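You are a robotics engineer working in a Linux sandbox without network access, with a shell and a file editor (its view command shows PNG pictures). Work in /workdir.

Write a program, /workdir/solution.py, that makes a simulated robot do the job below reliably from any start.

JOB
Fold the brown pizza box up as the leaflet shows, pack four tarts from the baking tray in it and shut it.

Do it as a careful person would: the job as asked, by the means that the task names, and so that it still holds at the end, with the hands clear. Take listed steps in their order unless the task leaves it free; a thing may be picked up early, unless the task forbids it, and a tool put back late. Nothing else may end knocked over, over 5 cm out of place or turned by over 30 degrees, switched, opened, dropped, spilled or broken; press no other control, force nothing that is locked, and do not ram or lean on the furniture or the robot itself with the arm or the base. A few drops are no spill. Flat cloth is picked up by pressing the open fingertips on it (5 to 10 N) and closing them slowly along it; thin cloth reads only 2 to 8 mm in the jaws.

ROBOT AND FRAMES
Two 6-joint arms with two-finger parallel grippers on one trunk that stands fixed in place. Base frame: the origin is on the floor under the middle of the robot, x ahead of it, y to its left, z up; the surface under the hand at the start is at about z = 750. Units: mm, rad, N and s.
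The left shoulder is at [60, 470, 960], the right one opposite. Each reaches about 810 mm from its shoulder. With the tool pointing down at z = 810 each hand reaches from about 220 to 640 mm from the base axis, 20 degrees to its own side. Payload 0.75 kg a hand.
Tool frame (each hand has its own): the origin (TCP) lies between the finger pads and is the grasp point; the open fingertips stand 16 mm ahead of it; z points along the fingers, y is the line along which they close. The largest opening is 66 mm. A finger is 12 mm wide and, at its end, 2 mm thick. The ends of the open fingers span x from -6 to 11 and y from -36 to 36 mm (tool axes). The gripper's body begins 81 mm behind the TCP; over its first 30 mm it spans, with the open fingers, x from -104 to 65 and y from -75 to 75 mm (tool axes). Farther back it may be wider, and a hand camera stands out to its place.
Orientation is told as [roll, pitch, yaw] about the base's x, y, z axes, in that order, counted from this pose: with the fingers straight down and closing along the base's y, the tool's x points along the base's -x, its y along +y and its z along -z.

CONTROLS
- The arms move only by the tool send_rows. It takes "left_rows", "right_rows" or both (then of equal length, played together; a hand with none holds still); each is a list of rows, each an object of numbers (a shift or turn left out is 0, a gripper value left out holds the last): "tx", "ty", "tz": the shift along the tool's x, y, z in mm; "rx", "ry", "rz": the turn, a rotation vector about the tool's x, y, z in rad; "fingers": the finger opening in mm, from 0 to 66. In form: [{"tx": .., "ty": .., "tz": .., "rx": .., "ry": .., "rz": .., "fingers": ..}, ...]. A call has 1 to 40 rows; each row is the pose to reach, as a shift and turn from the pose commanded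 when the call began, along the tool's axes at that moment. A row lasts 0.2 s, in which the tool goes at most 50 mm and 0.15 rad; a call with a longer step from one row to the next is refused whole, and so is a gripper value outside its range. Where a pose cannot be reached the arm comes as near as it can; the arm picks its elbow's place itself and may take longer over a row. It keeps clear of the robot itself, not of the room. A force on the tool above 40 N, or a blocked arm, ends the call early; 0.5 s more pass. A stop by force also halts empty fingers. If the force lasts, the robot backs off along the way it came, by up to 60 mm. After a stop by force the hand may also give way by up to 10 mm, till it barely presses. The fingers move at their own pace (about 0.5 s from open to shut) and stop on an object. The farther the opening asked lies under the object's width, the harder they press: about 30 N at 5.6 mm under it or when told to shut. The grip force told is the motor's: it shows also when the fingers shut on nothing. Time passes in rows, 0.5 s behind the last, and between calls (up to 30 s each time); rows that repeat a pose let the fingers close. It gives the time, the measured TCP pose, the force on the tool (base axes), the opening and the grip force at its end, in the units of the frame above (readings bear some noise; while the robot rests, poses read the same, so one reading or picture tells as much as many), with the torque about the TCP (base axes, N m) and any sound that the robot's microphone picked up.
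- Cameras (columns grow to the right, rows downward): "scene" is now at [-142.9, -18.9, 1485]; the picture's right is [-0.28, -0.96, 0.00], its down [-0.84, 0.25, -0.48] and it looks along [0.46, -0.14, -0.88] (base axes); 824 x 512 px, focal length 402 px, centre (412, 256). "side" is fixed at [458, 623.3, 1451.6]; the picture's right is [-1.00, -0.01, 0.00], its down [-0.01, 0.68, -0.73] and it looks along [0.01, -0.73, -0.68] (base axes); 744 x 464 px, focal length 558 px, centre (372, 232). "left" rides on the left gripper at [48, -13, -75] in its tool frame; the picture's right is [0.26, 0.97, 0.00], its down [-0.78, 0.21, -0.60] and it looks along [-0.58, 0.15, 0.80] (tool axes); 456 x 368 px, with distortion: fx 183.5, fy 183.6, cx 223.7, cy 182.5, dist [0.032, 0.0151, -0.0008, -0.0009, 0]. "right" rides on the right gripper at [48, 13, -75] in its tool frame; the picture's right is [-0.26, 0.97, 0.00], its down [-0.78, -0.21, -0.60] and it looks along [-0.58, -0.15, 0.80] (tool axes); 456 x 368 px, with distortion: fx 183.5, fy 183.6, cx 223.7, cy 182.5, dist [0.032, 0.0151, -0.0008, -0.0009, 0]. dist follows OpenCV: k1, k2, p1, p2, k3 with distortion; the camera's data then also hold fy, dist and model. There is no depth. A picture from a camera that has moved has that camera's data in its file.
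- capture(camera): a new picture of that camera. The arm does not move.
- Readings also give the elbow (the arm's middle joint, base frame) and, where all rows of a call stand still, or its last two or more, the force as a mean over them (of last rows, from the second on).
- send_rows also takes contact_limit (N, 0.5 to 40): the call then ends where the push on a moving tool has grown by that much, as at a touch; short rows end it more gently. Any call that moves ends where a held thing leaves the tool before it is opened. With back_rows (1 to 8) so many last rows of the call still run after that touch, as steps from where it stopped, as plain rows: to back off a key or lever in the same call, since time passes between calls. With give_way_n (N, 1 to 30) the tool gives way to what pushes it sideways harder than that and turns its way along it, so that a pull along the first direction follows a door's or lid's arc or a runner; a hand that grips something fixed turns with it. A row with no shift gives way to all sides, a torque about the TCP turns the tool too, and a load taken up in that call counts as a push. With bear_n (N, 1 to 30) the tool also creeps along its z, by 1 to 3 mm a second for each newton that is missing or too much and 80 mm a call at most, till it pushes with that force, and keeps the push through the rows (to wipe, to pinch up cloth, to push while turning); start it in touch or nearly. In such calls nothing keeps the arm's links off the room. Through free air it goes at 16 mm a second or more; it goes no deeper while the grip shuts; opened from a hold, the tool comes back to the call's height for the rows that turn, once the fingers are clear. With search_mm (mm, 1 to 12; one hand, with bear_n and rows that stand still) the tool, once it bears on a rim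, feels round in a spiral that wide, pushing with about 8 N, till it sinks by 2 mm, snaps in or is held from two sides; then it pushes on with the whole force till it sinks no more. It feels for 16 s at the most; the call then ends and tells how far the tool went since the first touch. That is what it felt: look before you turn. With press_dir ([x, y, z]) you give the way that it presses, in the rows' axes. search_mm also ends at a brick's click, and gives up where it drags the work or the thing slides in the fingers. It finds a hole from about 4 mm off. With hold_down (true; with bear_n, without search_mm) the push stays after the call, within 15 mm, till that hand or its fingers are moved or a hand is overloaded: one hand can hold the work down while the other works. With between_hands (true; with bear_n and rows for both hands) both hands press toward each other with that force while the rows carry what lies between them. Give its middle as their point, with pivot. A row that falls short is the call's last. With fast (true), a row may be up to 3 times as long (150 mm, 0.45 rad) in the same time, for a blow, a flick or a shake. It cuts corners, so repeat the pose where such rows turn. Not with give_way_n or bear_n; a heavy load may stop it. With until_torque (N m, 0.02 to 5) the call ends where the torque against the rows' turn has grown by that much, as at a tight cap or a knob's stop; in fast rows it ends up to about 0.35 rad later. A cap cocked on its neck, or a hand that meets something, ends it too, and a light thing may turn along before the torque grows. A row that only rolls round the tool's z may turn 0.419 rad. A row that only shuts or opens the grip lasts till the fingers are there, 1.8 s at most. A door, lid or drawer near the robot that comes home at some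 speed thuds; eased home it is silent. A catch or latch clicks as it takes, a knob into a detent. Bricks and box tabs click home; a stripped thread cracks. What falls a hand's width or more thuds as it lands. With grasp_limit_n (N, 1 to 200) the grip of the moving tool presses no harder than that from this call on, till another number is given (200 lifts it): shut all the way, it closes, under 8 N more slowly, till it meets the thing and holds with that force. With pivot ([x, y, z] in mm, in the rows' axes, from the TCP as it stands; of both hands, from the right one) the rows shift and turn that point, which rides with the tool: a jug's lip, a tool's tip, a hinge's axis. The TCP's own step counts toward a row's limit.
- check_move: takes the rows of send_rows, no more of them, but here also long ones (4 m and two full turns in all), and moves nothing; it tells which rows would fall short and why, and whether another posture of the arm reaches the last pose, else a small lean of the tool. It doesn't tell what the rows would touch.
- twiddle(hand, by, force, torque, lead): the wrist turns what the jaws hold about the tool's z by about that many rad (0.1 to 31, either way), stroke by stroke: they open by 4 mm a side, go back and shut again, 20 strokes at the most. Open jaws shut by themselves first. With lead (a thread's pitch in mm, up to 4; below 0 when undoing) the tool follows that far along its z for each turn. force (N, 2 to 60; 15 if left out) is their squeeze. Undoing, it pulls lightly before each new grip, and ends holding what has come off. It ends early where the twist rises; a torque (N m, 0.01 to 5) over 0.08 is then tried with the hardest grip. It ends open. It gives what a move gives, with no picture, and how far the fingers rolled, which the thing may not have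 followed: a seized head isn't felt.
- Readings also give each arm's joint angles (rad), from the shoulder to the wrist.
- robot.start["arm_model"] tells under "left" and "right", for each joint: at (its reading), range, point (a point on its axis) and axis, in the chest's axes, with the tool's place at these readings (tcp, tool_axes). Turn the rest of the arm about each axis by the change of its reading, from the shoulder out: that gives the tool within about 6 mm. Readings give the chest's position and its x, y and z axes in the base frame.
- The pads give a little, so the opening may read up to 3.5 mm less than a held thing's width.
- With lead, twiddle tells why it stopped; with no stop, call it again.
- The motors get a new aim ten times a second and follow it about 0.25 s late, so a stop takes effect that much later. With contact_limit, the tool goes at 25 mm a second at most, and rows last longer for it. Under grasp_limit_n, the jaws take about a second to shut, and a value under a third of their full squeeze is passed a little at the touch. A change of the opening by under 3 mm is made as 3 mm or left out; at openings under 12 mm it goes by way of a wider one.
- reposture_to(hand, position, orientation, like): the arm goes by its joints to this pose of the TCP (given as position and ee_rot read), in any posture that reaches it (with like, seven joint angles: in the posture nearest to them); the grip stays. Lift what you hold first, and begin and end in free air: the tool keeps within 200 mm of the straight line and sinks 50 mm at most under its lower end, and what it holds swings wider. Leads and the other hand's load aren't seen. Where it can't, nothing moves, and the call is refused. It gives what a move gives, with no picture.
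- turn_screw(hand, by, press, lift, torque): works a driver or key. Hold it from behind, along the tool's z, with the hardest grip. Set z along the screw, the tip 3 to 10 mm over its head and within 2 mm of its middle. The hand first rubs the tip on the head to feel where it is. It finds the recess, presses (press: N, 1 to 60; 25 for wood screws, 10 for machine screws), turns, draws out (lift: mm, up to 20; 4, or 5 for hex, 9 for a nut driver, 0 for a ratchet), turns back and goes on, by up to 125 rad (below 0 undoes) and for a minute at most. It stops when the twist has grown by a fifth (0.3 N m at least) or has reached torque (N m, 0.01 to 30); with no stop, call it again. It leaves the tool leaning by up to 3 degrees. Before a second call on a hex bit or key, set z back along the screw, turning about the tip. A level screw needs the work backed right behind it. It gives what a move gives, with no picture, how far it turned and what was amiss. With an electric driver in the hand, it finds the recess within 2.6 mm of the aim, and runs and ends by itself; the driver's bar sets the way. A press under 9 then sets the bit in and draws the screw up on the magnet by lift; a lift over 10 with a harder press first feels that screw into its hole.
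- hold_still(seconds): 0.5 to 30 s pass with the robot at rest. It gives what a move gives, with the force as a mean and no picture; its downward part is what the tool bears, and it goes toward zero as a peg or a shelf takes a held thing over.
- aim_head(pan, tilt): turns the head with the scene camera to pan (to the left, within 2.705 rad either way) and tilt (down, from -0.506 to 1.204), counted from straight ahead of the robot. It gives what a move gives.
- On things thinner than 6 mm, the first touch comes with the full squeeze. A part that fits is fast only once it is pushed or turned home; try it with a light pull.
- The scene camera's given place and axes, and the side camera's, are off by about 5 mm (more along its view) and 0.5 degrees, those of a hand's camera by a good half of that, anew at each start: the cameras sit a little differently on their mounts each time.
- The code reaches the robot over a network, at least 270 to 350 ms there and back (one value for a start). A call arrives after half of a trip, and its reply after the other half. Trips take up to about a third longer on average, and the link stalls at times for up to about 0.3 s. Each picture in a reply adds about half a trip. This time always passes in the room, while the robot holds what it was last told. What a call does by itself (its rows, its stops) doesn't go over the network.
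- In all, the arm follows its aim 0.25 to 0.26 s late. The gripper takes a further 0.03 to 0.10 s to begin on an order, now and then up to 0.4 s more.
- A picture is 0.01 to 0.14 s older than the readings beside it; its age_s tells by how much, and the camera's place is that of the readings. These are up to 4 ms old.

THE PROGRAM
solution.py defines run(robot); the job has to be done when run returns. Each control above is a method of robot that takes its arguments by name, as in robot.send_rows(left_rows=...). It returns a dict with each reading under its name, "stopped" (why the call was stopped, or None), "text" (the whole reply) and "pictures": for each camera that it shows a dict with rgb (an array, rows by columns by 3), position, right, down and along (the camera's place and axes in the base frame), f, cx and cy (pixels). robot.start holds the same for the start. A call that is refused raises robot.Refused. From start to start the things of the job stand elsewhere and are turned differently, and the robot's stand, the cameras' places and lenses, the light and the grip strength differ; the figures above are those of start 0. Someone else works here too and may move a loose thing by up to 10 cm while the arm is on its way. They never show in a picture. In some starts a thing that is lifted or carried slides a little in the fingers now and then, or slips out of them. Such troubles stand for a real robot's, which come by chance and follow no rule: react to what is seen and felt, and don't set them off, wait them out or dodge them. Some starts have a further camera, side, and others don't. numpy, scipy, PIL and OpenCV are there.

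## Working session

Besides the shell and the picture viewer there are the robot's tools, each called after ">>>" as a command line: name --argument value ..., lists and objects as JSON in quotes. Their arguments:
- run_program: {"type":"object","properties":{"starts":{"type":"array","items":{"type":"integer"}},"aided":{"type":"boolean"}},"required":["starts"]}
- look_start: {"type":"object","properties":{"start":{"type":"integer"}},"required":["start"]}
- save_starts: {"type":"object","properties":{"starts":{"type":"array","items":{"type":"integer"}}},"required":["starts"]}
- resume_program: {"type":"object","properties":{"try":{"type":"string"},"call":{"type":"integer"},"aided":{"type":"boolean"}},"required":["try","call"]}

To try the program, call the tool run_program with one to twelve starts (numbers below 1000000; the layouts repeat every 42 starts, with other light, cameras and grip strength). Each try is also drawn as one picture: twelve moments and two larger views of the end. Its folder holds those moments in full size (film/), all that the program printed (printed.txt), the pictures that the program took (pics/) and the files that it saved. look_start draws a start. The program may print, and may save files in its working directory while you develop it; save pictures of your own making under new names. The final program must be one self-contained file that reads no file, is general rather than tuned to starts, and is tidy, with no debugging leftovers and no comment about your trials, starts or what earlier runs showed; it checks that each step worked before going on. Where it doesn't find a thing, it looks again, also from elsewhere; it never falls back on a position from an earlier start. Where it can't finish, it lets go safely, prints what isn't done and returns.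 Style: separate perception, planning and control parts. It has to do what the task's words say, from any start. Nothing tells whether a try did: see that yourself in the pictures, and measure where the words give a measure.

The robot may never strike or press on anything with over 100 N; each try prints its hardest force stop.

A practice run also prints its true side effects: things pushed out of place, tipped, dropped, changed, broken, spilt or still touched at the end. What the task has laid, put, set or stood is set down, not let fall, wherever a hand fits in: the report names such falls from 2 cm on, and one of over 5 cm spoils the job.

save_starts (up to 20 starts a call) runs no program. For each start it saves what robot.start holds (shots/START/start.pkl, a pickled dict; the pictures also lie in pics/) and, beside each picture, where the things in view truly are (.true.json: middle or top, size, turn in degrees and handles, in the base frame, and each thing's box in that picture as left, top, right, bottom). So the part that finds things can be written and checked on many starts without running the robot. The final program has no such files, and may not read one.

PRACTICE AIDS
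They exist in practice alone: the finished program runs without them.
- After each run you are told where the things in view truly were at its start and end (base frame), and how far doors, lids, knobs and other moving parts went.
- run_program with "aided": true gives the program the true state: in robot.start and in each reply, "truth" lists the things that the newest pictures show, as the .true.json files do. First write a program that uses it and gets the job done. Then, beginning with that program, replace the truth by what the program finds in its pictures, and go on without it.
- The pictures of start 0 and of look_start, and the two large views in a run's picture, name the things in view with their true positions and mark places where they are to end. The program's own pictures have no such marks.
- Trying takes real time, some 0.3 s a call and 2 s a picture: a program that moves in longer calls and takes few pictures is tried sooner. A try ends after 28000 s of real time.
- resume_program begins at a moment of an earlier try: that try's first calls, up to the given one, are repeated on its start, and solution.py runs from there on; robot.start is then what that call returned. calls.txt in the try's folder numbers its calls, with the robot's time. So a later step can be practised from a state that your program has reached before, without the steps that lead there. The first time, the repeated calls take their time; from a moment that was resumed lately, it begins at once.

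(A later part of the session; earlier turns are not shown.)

```bash
cd /workdir && wc -l src/*.py && ls && ls dev && cat src/d_plan.py
```

```text
  138 src/a_geom.py
   89 src/b_box.py
  380 src/c_see.py
  371 src/d_plan.py
  225 src/e_arm.py
  721 src/f_job.py
 1924 total
__pycache__
dev
pics
runs
shots
solution.py
src
src_old
start0
v
armmodel.py
build.py
dry.py
dry_old.py
e1.py
e2.py
e3.py
e4.py
e5.py
e6.py
e7.py
e8.py
e9.py
ed.py
harness.py
harness_old.py
kin.py
lib.py
log.sh
mk.sh
model0.py
mont.py
mv.py
o.sh
off.py
pk.py
strokes.py
summ.py
t.py
t1.py
t10.py
t11.py
t12.py
t13.py
t14.py
t15.py
t16.py
t17.py
t2.py
t20.py
t21.py
t22.py
t3.py
t4.py
t5.py
t6.py
t7.py
t8.py
t9.py
util.py
vis.py
x1.py
x2.py
x2_lid_ok.py
x3.py
x4.py
x5.py


# ==========================================================================
# Planning: places and steps, in the box frame unless said otherwise
# ==========================================================================

# A tip frame, the opening, the force to push with and how far along the tool's y that force acts.
Step = namedtuple('Step', 'tip fingers push lever', defaults=(None, np.zeros(3), 0.0))
PRESS, HOVER, OVER_LID = 14.0, 70.0, 280.0

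PARKS = {'left': shift(300, 420, 980) @ turn(z=-15) @ DOWN, 'right': shift(280, -580, 1030) @ turn(z=-20) @ DOWN}
LOW_VIEW = shift(-20, -120, 140) @ turn(z=90) @ DOWN
HIGH_VIEW = shift(10, -115, OVER_LID) @ turn(z=-90) @ DOWN
PACKING_VIEW = shift(-10, 0, 150) @ turn(z=60) @ DOWN
SURVEYS = {
    'right': [shift(0, -130, 140) @ turn(z=90) @ DOWN,
              shift(-130, -150, 110) @ turn(x=30) @ DOWN,
              shift(-30, -40, 140) @ turn(z=-70) @ turn(x=30) @ DOWN,
              shift(-70, -60, 90) @ turn(z=90) @ turn(x=35) @ DOWN],
    'left': [shift(0, 150, 140) @ turn(x=-20) @ turn(z=-90) @ DOWN,
             shift(-70, 90, 130) @ turn(x=-25) @ DOWN,
             shift(-30, 110, 110) @ turn(x=-35) @ turn(z=-50) @ DOWN]}


def downward(force):
    return np.array([0, 0, -force])


def above(tip, rises, fingers=None):
    return [Step(shift(z=rise) @ tip, fingers) for rise in rises]


def behind(tip, distances, fingers=None):
    return [Step(tip @ shift(z=-distance), fingers) for distance in distances]


def pressing(tip, forces):
    return [Step(tip, None, downward(force)) for force in forces]


def between(start, end, count):
    """Folds on the way from one set to another."""
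    return [{**start, **{name: start.get(name, 0.0) * (1 - share) + angle * share for name, angle in end.items()}}
            for share in np.linspace(0, 1, count)]


def rest_after(angle):
    """Where a crease comes to rest after it was held at this angle."""
    return 0.64 * angle - 6.5


# ---- where the box is worked on (base frame) ----

def first_station(box, edge):
    """The nearest place where the flat blank's near side lies on the table and within reach."""
    x = np.clip(box[0, 3], max(edge + 160, 420), max(edge + 160, 500))
    y = np.clip(box[1, 3], -420, math.sqrt(max(450 ** 2 - (x - 60) ** 2, 140 ** 2)) - 470)
    return shift(x, y, TABLE) @ turn(z=heading(box))


def folding_station(edge, tarts):
    return shift(max(edge + 150, 420), min(-290, min(tart[1] for tart in tarts) - 280), TABLE)


def shared_station(edge, tarts):
    """A place that both hands reach, clear of the tarts."""
    x = np.clip(edge + 100, 365, 402)
    return shift(x, np.clip(min(tart[1] for tart in tarts) - 210, -213 - 0.75 * (402 - x), -205), TABLE)


# ---- the walls ----

def crease_frame(name):
    """A panel's crease in the flat blank's coordinates, with y toward the panel."""
    panel = PANELS[name]
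    return shift(*panel.crease) @ turn(z=math.degrees(math.atan2(panel.axis[1], panel.axis[0])))


DRAG_GRIP = shift(-30, -20, CARD) @ turn(z=90) @ DOWN
CARRY_GRIP = crease_frame('near side') @ shift(z=CARD / 2) @ turn(x=-5) @ shift(z=WALL - 16) @ DOWN

# What is folded by pinching: each hinge's share of the fold, its crease and length,
# the angle that it should rest at and the angle to bend it to.
Flap = namedtuple('Flap', 'hinges crease length rest goal')
FLAPS = {
    'near side': Flap({'near side': 1}, crease_frame('near side'), WALL, 83, 156),
    'far side': Flap({'far side': 1}, crease_frame('far side'), WALL, 83, 156),
    'inner wall': Flap({'top': 0.27, 'inner': 0.73}, shift(0, 143), 48.5, 102, 176),
    'front wall': Flap({'front': 1}, crease_frame('front'), 54.5, 25, 76),
}


def folded(flap, angle):
    return {hinge: share * angle for hinge, share in flap.hinges.items()}


# The hand's yaw on each ear before it is folded, which leaves the wrist room to twist it.
EARS = {'far back ear': 90, 'near back ear': -90, 'near front ear': 90, 'far front ear': -90}


def ear_grip(name, folds, radius=30.0, depth=15.0):
    """The tip frame that holds an ear by its faces from above."""
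    side = PANELS[name].parent
    x, y = PANELS[side].crease[0], PANELS[name].crease[1]
    upright = shift(x, y + math.copysign(radius, y), WALL - depth) @ turn(z=EARS[name]) @ DOWN
    return panel_frames(folds)[name] @ inv(panel_frames({side: 90})[name]) @ upright


class Pinch:
    """Steps for folding a flap whose parent panel lies on the table: the inner fingertip presses on
    the parent, inset from the crease, while the outer one works the flap.  The crease frame lies
    on the table with y toward the flap."""
    GAP, SQUEEZE, LEVEL, FIRM = 6.0, 7.0, -3.0, 23.0

    def __init__(self, crease, length, flipped, angle):
        self.crease, self.length, self.angle = crease, length, angle
        self.reach = length * cos(min(angle, 90)) + CARD / 2 * sin(angle)
        self.inset = min(length + 6, OPEN - self.reach - self.GAP)
        self.flip = turn(z=180 * flipped)
        self.sign = -1 if flipped else 1
        self.reached, self.way_back = angle, []

    def step(self, roll, width, press=PRESS, rise=0.0):
        tilt = width * sin(roll) + CARD
        anchor = shift(0, -self.inset, CARD - min(tilt, 0) + 3.2 * sin(max(roll, 0)) + rise)
        tip = self.crease @ anchor @ turn(x=roll) @ shift(0, width / 2) @ DOWN @ self.flip
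        return Step(tip, width, downward(press), -self.sign * width / 2 * np.clip(tilt, -1, 1))

    def above(self, height):
        return self.step(0, OPEN, 0, height).tip

    def rolls(self):
        return [self.step(roll, 50).tip for roll in range(0, 49, 4)]

    def near(self, roll):
        return [self.step(roll, OPEN, 0, rise) for rise in (40, 18, 9, 7)]

    def land(self, roll):
        return [self.step(roll, OPEN, 0, rise) for rise in (4, 2, 0.5)] + [self.step(roll, OPEN, press) for press in (5, 10, PRESS)]

    def nip(self):
        return self.reach + self.inset - self.SQUEEZE

    def anchor(self, tip, width):
        """Takes over where the fingers, at this tip frame and opening, have nipped the flap's edge."""
        inner = apply(inv(self.crease) @ tip, (0, -self.sign * width / 2, 0))[1]
        self.inset = max(width - self.reach + 0.095 * self.length * sin(self.angle), 4)
        self.crease = self.crease @ shift(y=inner + self.inset)

    def stuck(self, roll):
        """The opening and the flap's angle at this roll, if the nipped edge sticks on the outer finger."""
        depth = self.length * sin(self.angle)
        rise = min(depth + self.inset * sin(roll), self.length)
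        width = math.sqrt(self.length ** 2 - rise ** 2) + self.inset * cos(roll) - 0.095 * depth
        return width, roll + math.degrees(math.asin(rise / self.length))

    def lift(self, start, end):
        """Rolls the hand about the firmly pressed inner tip, with the grip left as it is."""
        self.reached, self.way_back = self.stuck(end)[1], np.linspace((end, self.stuck(end)[0]), (20, OPEN), 5)
        return [self.step(roll, self.stuck(roll)[0], self.FIRM)._replace(fingers=None)
                for roll in np.linspace(start, end, int((end - start) / 2) + 2)[1:]]

    def fold(self, roll, goal):
        """The nipped edge sticks on the outer finger while the hand rolls about the inner tip.  Once the
        flap is steep enough to slide on the finger, the outer tip sweeps it round the crease."""
        stuck, sweeps = self.stuck, goal > 115
        end = next((now for now in np.arange(roll + 2, 46) if stuck(now)[1] > (now + 55 if sweeps else goal)), 46)
        rolls = np.linspace(roll + 2, end, int((end - roll) / 4.5) + 2)
        steps = [self.step(now, stuck(now)[0]) for now in rolls]
        if self.angle < 40:
            steps = [step._replace(fingers=max(stuck(end)[0] - self.SQUEEZE, 0)) for step in steps]
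        last, self.reached = (end, stuck(end)[0]), stuck(end)[1]
        if end == 46 or not sweeps:
            self.way_back = np.linspace(last, (min(end, 20), OPEN), 6)
            return steps
        radius = min(0.6 * self.length, 0.62 * self.inset)

        def on_arc(at):
            x, z = self.inset + radius * cos(at) + CARD / 2 * sin(at), radius * sin(at) - CARD * cos(at)
            return math.degrees(math.atan2(z, x)), math.hypot(x, z)

        path = list(np.linspace(last, on_arc(115), 7)[1:]) + [on_arc(at) for at in np.linspace(115, goal, 6)[1:]]
        self.reached, self.way_back = goal, [on_arc(at) for at in np.linspace(goal, 100, 6)]
        return steps + [self.step(*place) for place in path]

    def release(self, opening):
        """The hand eases off and rolls back before it lifts, as a steeply rolled fingertip may have dug into the card."""
        steps = [self.step(*self.way_back[0], PRESS / 2)._replace(fingers=None)] * 2
        for roll, width in self.way_back[1:]:
            opening = min(width, opening + 6)
            steps.append(self.step(roll, opening, PRESS / 2))
        steps += [self.step(roll, opening, 0, rise)._replace(fingers=None) for rise in (2, 8, 15)]
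        for share in np.linspace(0, 1, 5)[1:]:
            steps.append(self.step(roll * (1 - 0.4 * share), opening + (OPEN - opening) * share, 0, 16 + 8 * share))
        return steps + [self.step(0.45 * roll, OPEN, 0, 45), self.step(0.3 * roll, OPEN, 0, 70)]


class RollOver:
    """The left hand's steps for rolling the inner wall over the ears while the box is held down.  The hand leans
    outward: its lower fingertip pushes the front wall upright, then the upper one presses the inner wall round."""
    UPRIGHT, OUTER, INNER, TORQUE, PLACE = 88.0, 35.0, 30.0, 130.0, -58.0
    HOOKED = {'front': UPRIGHT, 'top': 52, 'inner': 88}

    def __init__(self, folds):
        self.folds = folds

    def hand(self, lower_tip, width, lean, back=0.0):
        return shift(*lower_tip) @ turn(x=-lean) @ shift(self.PLACE, -width / 2, back) @ DOWN

    def wall_push(self, angle, torque=0.0, gap=0.0, back=0.0):
        wall = panel_frames({'front': angle})['front']
        lean = np.interp(angle, (40, self.UPRIGHT), (45, 32))
        tip = self.hand(apply(wall, (0, 91.5 + self.OUTER, 0)) + (0, gap, 0), OPEN, lean, back)
        return Step(tip, OPEN, wall[:3, 2] * torque / self.OUTER, OPEN / 2)

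    def approach(self):
        return [self.wall_push(self.folds['front'], 0, 22, back) for back in (75, 40, 15, 0, 0)]

    def raise_wall(self):
        start = self.folds['front']
        return [self.wall_push(start, 0, 10)] + [self.wall_push(angle, min(3.5 * (angle - start), self.TORQUE))
                                                 for angle in np.linspace(start, self.UPRIGHT, 12)]

    def wall_turn(self, share, clear=0.0):
        folds = between({**self.folds, 'front': self.UPRIGHT}, self.HOOKED, 101)[round(100 * share)]
        upper = apply(panel_frames(folds)['inner'], (0, 146.4 + self.INNER, 0))
        lean, span = 32, 94 - upper[1]
        lower = upper + (0, span, -span * sin(lean) / cos(lean))
        push = np.array([0, np.interp(share, (0, 0.6), (-4, -1)), np.interp(share, (0, 0.4, 1), (0, -7, -11))])
        width = span / cos(lean) + clear
        return Step(self.hand(lower, width, lean), width, push, -width / 2 * min(3 * share, 1))

    def reach_over(self):
        return [self.wall_turn(0, clear) for clear in (20, 15, 10, 5)]

    def turn_over(self, start, end):
        return [self.wall_turn(share) for share in np.linspace(start, end, 7)]

    @staticmethod
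    def release(tip):
        return [Step(tip @ shift(z=-back), width) for width, back in ((30, 0), (36, 10), (42, 30), (55, 60), (OPEN, 90))]


PIN = shift(0, -45, CARD) @ turn(x=15) @ turn(z=90) @ DOWN
RIDGE = shift(-55, 75, 49) @ turn(x=-40) @ DOWN
WALLS_LOCKED = {'front': 90, 'top': 82, 'inner': 98, 'near side': 89, 'far side': 89,
                'near front ear': 90, 'far front ear': 90}


def astride(width, height, gap=0.0, push=0.0):
    """The right hand astride the front wall, with the outer fingertip this gap outside it."""
    return Step(shift(56, 93 + gap - width / 2, height) @ turn(y=13) @ DOWN, width, downward(push))


# ---- the lid ----

FRONT_GRIP = shift(45, 88.5, 28) @ DOWN
SIDE_GRIP = shift(-86.5, 33, 30) @ turn(x=-45) @ turn(z=-90) @ DOWN
LID_BENT, LID_STANDING, LID_LAID_BACK = {'back': 52, 'lid': 74}, {'back': 46, 'lid': 40}, {'back': 42, 'lid': 25}

# Twists of a panel on the lid, best first: where along its crease the hand holds it,
# the hand's lean along that crease and the angle to bend it to.
Twist = namedtuple('Twist', 'name place lean goal')
TWISTS = {'far wing': [Twist('far wing', -281, 57, 154), Twist('far wing', -279, 74, 120)],
          'near wing': [Twist('near wing', -283, -62, 154)],
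          'flap': [Twist('flap', 0, 0, 100)]}
LEAST_REST = {'far wing': 80, 'near wing': 80, 'flap': 40}


def tipping(angles):
    """Steps that tip the box backward by its front wall, so that the back wall bends against the table."""
    hinge = shift(0, -91.5, CARD / 2)
    return [Step(hinge @ turn(x=angle) @ inv(hinge) @ FRONT_GRIP, None, downward(min(5, angle / 5))) for angle in angles]


def tab_grip(how, flipped, folds, radius=27.0):
    """The tip frame that holds a wing or the flap by its faces, this far from its crease."""
    crease = panel_frames(folds)['lid'] @ shift(0, how.place) @ crease_frame(how.name) @ shift(z=CARD / 2)
    return (crease @ turn(x=folds.get(how.name, 0.0) - 90) @ shift(z=radius) @ turn(y=how.lean)
            @ DOWN @ turn(z=180 * flipped))


def twisting(how, flipped, folds):
    """Tip frames that bend a wing or the flap, and those that bring it back to where it rests."""
    bent = {how.name: how.goal} | (LID_LAID_BACK if how.name == 'flap' else {})
    rested = between(folds, bent, 11)[1] | {how.name: rest_after(how.goal)}
    return [[tab_grip(how, flipped, each) for each in way]
            for way in (between(folds, bent, 24), between(folds | bent, rested, 10))]


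# ---- shutting ----

SHUT = {'back': 89, 'lid': 93, 'flap': 87}
HALF_SHUT = {'back': 90, 'lid': 68}
SHUTTING_X = -20.0


def on_lid(flipped, back, lid, lean, gap):
    """The tip frame with one fingertip on the lid, 55 mm from its crease, and the other behind the back wall."""
    spot = apply(panel_frames({'back': back, 'lid': lid})['lid'], (SHUTTING_X, -194.5, 0))
    return shift(*spot) @ shift(0, -gap) @ turn(x=lean) @ shift(0, -OPEN / 2 - 1) @ turn(z=180 * flipped) @ DOWN


def lowering(flipped, folds):
    """Steps that bring the back wall upright and the lid down till its flap hangs before the front wall."""
    start = folds['back'], folds['lid']
    way = np.array([(*start, 50, 25), (*start, 50, 0), (max(start[0], 65), max(start[1], 55), 45, -2),
                    (85, max(start[1], 62), 40, -3), (90, 68, 37, -3)])
    return [Step(on_lid(flipped, *(a + share * (b - a))), None, np.array([0, 1.5, -leg]) * (leg > 0))
            for leg, (a, b) in enumerate(zip(way, way[1:])) for share in np.linspace(0, 1, 6)[1:]]


def lid_press(flipped, angle, force):
    return [Step(on_lid(flipped, 90, angle, 37 - (angle - 68) * 0.85, -3), None, np.array([0, 1.5, -force]))] * 3


def horn(y, z, push=0.0):
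    """The left hand's shut fingers as a slope that guides the flap in behind the front wall."""
    return Step(shift(SHUTTING_X, y + 2, z) @ turn(x=-38) @ DOWN, 0.0, np.array([0, -push, 0]))


def guiding(height):
    """Steps that push the flap's edge, which hangs at this height, in over the front wall."""
    way = [(104, height, 0), (96, height - 2, 1), (90, height - 5, 2), (90, height - 5, 2), (83, height - 8, 3),
           (77, height - 11, 3), (77, height - 11, 3), (75, 64, 3), (75, 59, 3), (75, 55, 3), (75, 55, 3)]
    return [horn(*place) for place in way]


# ---- the tarts ----

TART_PLACES = [(-31, -25), (31, -25), (31, 36), (-31, 36)]
TART_IN_BOX = CARD + TART_HEIGHT
TART_CARRIED, TART_OVER_WALL = TART_HEIGHT + 32, TART_HEIGHT + 60


def tart_grip(middle, yaw, lean=0.0):
    """The tip frame that holds a tart by its rim, given the middle of its top."""
    return shift(*middle) @ turn(z=yaw) @ turn(y=-lean) @ DOWN @ shift(z=14)


def in_box(box, tart):
    return np.abs(apply(inv(box), tart)[:2]).max() < 80


def beside_box(box, tart):
    x, y, _ = apply(inv(box), tart)
    return y > 105 or (y > -60 and abs(x) > 105)


def free_place(packed):
    """The next place in the box, given the places of the tarts that are in it."""
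    def gap(place):
        return min([np.linalg.norm(tart[:2] - place) for tart in packed], default=np.inf)

    spare = [(x, y) for y in range(-35, 46, 5) for x in range(-45, 46, 5)]
    return next((place for place in TART_PLACES if gap(place) > 2 * TART_RADIUS + 2), None) or max(spare, key=gap)


def handover_places(box, edge, tray_places, tarts):
    """Where a tart can be put down for the other hand (base frame): free places on the tray, then on the table."""
    table = [np.array([x, y, TABLE + TART_HEIGHT]) for x in np.arange(edge + 35, 560, 10) for y in range(-110, 140, 10)]
    table = [place for place in table if all(np.linalg.norm(place - other) > 100 for other in tray_places)]
    table.sort(key=lambda place: np.linalg.norm(place[:2] - (380, -20)))
    return [place for place in tray_places + table
            if apply(inv(box), place)[1] > 148 and all(np.linalg.norm(place - tart) > 70 for tart in tarts)]


def straight(a, b, fingers=None, pace=18.0):
    change = untwist(inv(a) @ b)
    count = int(max(np.linalg.norm(change[:3]) / pace, np.linalg.norm(change[3:]) / 6)) + 1
    return [Step(blend(a, b, share), fingers) for share in np.arange(1, count + 1) / count]
```

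```bash
cd /workdir && cat src/e_arm.py
```

```text
# ==========================================================================
# Control: one arm
# ==========================================================================

class Failure(Exception):
    """A step that could not be done."""


class Arm:
    """Moves the fingertips to true poses, with the joints' lag and give allowed for."""
    STIFFNESS = np.array([80.0, 270, 230, 55, 80, 10])
    ROW_SHIFT, ROW_TURN = 42.0, 7.5

    def __init__(self, robot, name):
        self.robot, self.name, self.reply = robot, name, robot.start
        self.chain = Chain(robot.start['arm_model'][name], np.array(robot.start['chest position']))
        stated = inv(self.read_pose()) @ View(robot.start['pictures'][name]).frame
        self.stated_mount = stated
        self.calibration = Calibration(self.chain, stated)
        self.way = np.zeros(6)
        self.aim = self.joints()
        self.trim = np.zeros(6)
        self.sent, self.in_step, self.other = None, False, None
        self.box, self.clicked, self.laden = None, False, False

    def reading(self, key):
        return self.reply[f'{self.name}_{key}']

    def read_pose(self):
        rotation = Rotation.from_euler('xyz', self.reading('ee_rot')).as_matrix()
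        return pose(rotation @ DOWN[:3, :3], self.reading('position'))

    def joints(self):
        return self.chain.solve(self.read_pose(), np.array(self.reading('joint angles'))[Chain.USED])[0]

    def tip(self, joints=None):
        return self.calibration.tool(self.joints() if joints is None else joints) @ TIP

    def camera(self):
        return self.calibration.tool(self.joints()) @ self.calibration.mount

    def bearing(self, point):
        return math.degrees(math.atan2(*(point - self.chain.shoulder)[1::-1]))

    def distance(self, point):
        return np.linalg.norm((point - self.chain.shoulder)[:2])

    def picture(self):
        view = View(self.robot.capture(camera=self.name)['pictures'][self.name])
        if self.calibration.mount is self.stated_mount and self.reading('width') > OPEN - 1:
            mount = find_mount(view, self.stated_mount)
            self.calibration.mount = self.stated_mount if mount is None else mount
        view.mask_fingers(self.calibration.mount, self.reading('width'))
        return view

    def solve(self, tip, near):
        return self.calibration.joints(tip @ inv(TIP), near)

    def posture(self, tip):
        """The elbow-up joints for a tip frame, with the wrist's roll nearest to its middle; None if out of reach."""
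        bearing = math.radians(self.bearing(tip[:3, 3]))
        roll = (bearing - math.radians(heading(tip @ DOWN)) + math.pi) % (2 * math.pi) - math.pi
        side = np.sign(self.chain.axes[0, 2])
        joints, miss = self.solve(tip, np.array([side * bearing, 0.5, 1.5, 0, 1.2, side * roll]))
        low, high = self.chain.limits.T
        return joints if miss < 0.5 and joints[2] > 0.4 and (joints > low + 0.05).all() and (
            joints < high - 0.05).all() else None

    def room(self, tips):
        """The least distance, in rad, from a joint's end or from the straight wrist along these tip frames."""
        joints, least = self.posture(tips[0]), np.inf
        if joints is None:
            return -np.inf
        for tip in tips:
            joints, miss = self.solve(tip, joints)
            low, high = self.chain.limits.T
            least = min(least, *(joints - low), *(high - joints), joints[2] - 0.3, joints[4] - 0.15, 1 - miss)
        return least

    def lag(self, joints, give):
        """How far the command must lead the joints for their weight and for their friction, which grows with the load."""
        tool = self.chain.frame(joints)
        lever = self.distance(tool[:3, 3] - 150 * tool[:3, 2])
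        sag = np.array([0, 0.041 * lever, 5.5, 0.5, 1, 0])
        friction = np.array([3, 3.5, 2.5, 4.5, 4, 5]) + np.array([0, 0.48, 0.5, 0, 0, 0]) * np.abs(sag - 1000 * give)
        return (self.way * friction - sag) / 1000

    def tip_jacobian(self, joints, lever=0.0):
        tool, jacobian = self.chain.forward(joints)
        return jacobian[:3] + np.cross(jacobian[3:].T, tool[:3, :3] @ (TIP[:3, 3] + (0, lever, 0))).T

    def give(self, joints, force, lever=0.0):
        """How far the joints give when the fingertips push with this force."""
        return self.tip_jacobian(joints, lever).T @ force / 1000 / self.STIFFNESS

    def command(self, joints, step):
        """The pose to send so that the joints come to these angles and the tips press as asked."""
        self.way = np.clip(self.way + (joints - self.aim) / 0.002, -1, 1)
        self.aim = joints
        give = self.give(joints, step.push, step.lever)
        return self.chain.frame(joints + self.trim + self.lag(joints, give) + give)

    def settle(self):
        """In free air, gives the arm an absolute command, from which rows can be counted."""
        self.command_absolutely(self.command(self.joints(), Step(None)))

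    def command_absolutely(self, target):
        angles = Rotation.from_matrix((target @ DOWN)[:3, :3]).as_euler('xyz')
        self.reply = self.robot.reposture_to(hand=self.name, position=target[:3, 3].tolist(),
                                             orientation=angles.tolist())
        self.sent, self.in_step = target, True

    def true_up(self):
        """In free air, adds to the next commands what the joints fell short by."""
        short = np.clip(self.aim - self.joints(), -0.015, 0.015)
        self.way = np.clip(self.way + short / 0.002 * (self.way * short > 0), -1, 1)
        self.trim = self.trim + short

    def hold_to(self, step, slack=2.0):
        """Repeats a step, each time with what the joints fell short by, till the tips are there."""
        for _ in range(4):
            if np.linalg.norm((self.tip() - self.box @ step.tip)[:3, 3]) < slack:
                break
            self.true_up()
            self.work([step] * 2)

    def correct_push(self, force, slack):
        """In contact, adds to the next commands what the push lacks of this force; False if that is within slack."""
        lacking = force + np.array(self.reading('force'))
        if np.linalg.norm(lacking) < slack:
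            return False
        self.trim = self.trim + self.give(self.aim, 0.8 * lacking)
        return True

    def load(self):
        """The upward force on the fingertips, and where it acts along the tool's y."""
        axes, force = self.tip()[:3, :3], np.array(self.reading('force'))
        torque = np.array(self.reading('ft_torque')) * 1000 - np.cross(axes @ TIP[:3, 3], force)
        return force[2], -torque @ axes[:, 0] / max(force[2], 3)

    def follow(self, steps, **options):
        """Runs the steps; where the grip merely lost what it pinched, it goes on with the rest."""
        rows = []
        for step in steps:
            joints, miss = self.solve(step.tip, self.aim)
            if miss > 2:
                raise Failure(f'a pose is out of the {self.name} arm\'s reach')
            target = self.command(joints, step)
            rows += [(target, step.fingers)]
        while rows:
            rows = self.send(rows, options)

    def work(self, steps, **options):
        """Runs steps that are given in the frame of the box, as this arm's camera last saw it."""
        self.follow([step._replace(tip=self.box @ step.tip, push=self.box[:3, :3] @ step.push) for step in steps],
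                    **options)

    def send(self, rows, options):
        """Sends the first rows in one call and returns those that are still to do."""
        spread, last = [], self.sent
        for target, fingers in rows:
            change = untwist(inv(last) @ target)
            count = math.ceil(max(np.linalg.norm(change[:3]) / 48, np.linalg.norm(change[3:]) / 8.4, 1e-6))
            spread += [(blend(last, target, (i + 1) / count), fingers) for i in range(count)]
            last = target
        now = spread[:40]
        message = []
        for target, fingers in now:
            change = untwist(inv(self.sent) @ target)
            row = dict(zip(('tx', 'ty', 'tz', 'rx', 'ry', 'rz'), [*change[:3], *np.radians(change[3:])]))
            message.append({**row, **({} if fingers is None else {'fingers': np.clip(fingers, 0, OPEN)})})
        message = [{key: float(value) for key, value in row.items()} for row in message]
        if 'bear_n' in options:
            way = unit(self.tip_jacobian(self.aim) @ self.give(self.aim, downward(1.0)))
            options = {**options, 'press_dir': (way @ self.sent[:3, :3]).tolist(), 'bear_n': -options['bear_n'] * way[2]}
            self.in_step = False
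        self.reply = self.robot.send_rows(**{self.name + '_rows': message}, **options)
        self.clicked = self.clicked or 'click' in self.reply['text']
        reason = self.reply['stopped'] or ('out of reach' in self.reply['text'] and 'short of its goal')
        if not reason:
            self.sent = now[-1][0]
            return spread[40:]
        print('   STOP', self.robot.n, reason[:70], self.reading('force'))  #D
        self.sent, self.in_step = self.read_pose(), False
        if self.other.in_step:
            self.other.command_absolutely(self.other.sent)
        if self.laden or 'left the tool' not in reason:
            self.aim = self.joints()
            raise Failure(f'the {self.name} arm was {reason}')
        done = int(reason.split('row')[1].split()[0])
        if 'bear_n' not in options:
            self.command_absolutely(now[done - 1][0])
        return spread[min(done, len(spread) - 1):]

    def route(self, tip, fingers=None):
        """Steps along the straight line to a tip frame, turning the way that the wrist allows."""
        goal = self.posture(tip)
        if goal is None:
            raise Failure(f'a pose is out of the {self.name} arm\'s reach')
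        begin, start = self.aim, self.tip(self.aim)
        turns = [self.tip(begin + share * (goal - begin)) for share in np.linspace(0, 1, 9)]
        angle = sum(np.linalg.norm(untwist(inv(a) @ b)[3:]) for a, b in zip(turns, turns[1:]))
        count = math.ceil(max(np.linalg.norm(tip[:3, 3] - start[:3, 3]) / self.ROW_SHIFT, angle / self.ROW_TURN, 1))
        steps = []
        for share in np.arange(1, count + 1) / count:
            frame = self.tip(begin + share * (goal - begin))
            frame[:3, 3] = start[:3, 3] + share * (tip[:3, 3] - start[:3, 3])
            steps.append(Step(frame, fingers))
        return steps + steps[-1:]

    def travel(self, tip, fingers=None):
        self.trim = np.zeros(6)
        if self.sent is None or not self.in_step:
            self.settle()
        self.follow(self.route(tip, fingers))

    def grip(self, widths, **options):
        rows = [(self.sent, width) for width in widths]
        while rows:
            rows = self.send(rows, options)

    def wait(self, seconds):
        self.reply = self.robot.hold_still(seconds=seconds)
```

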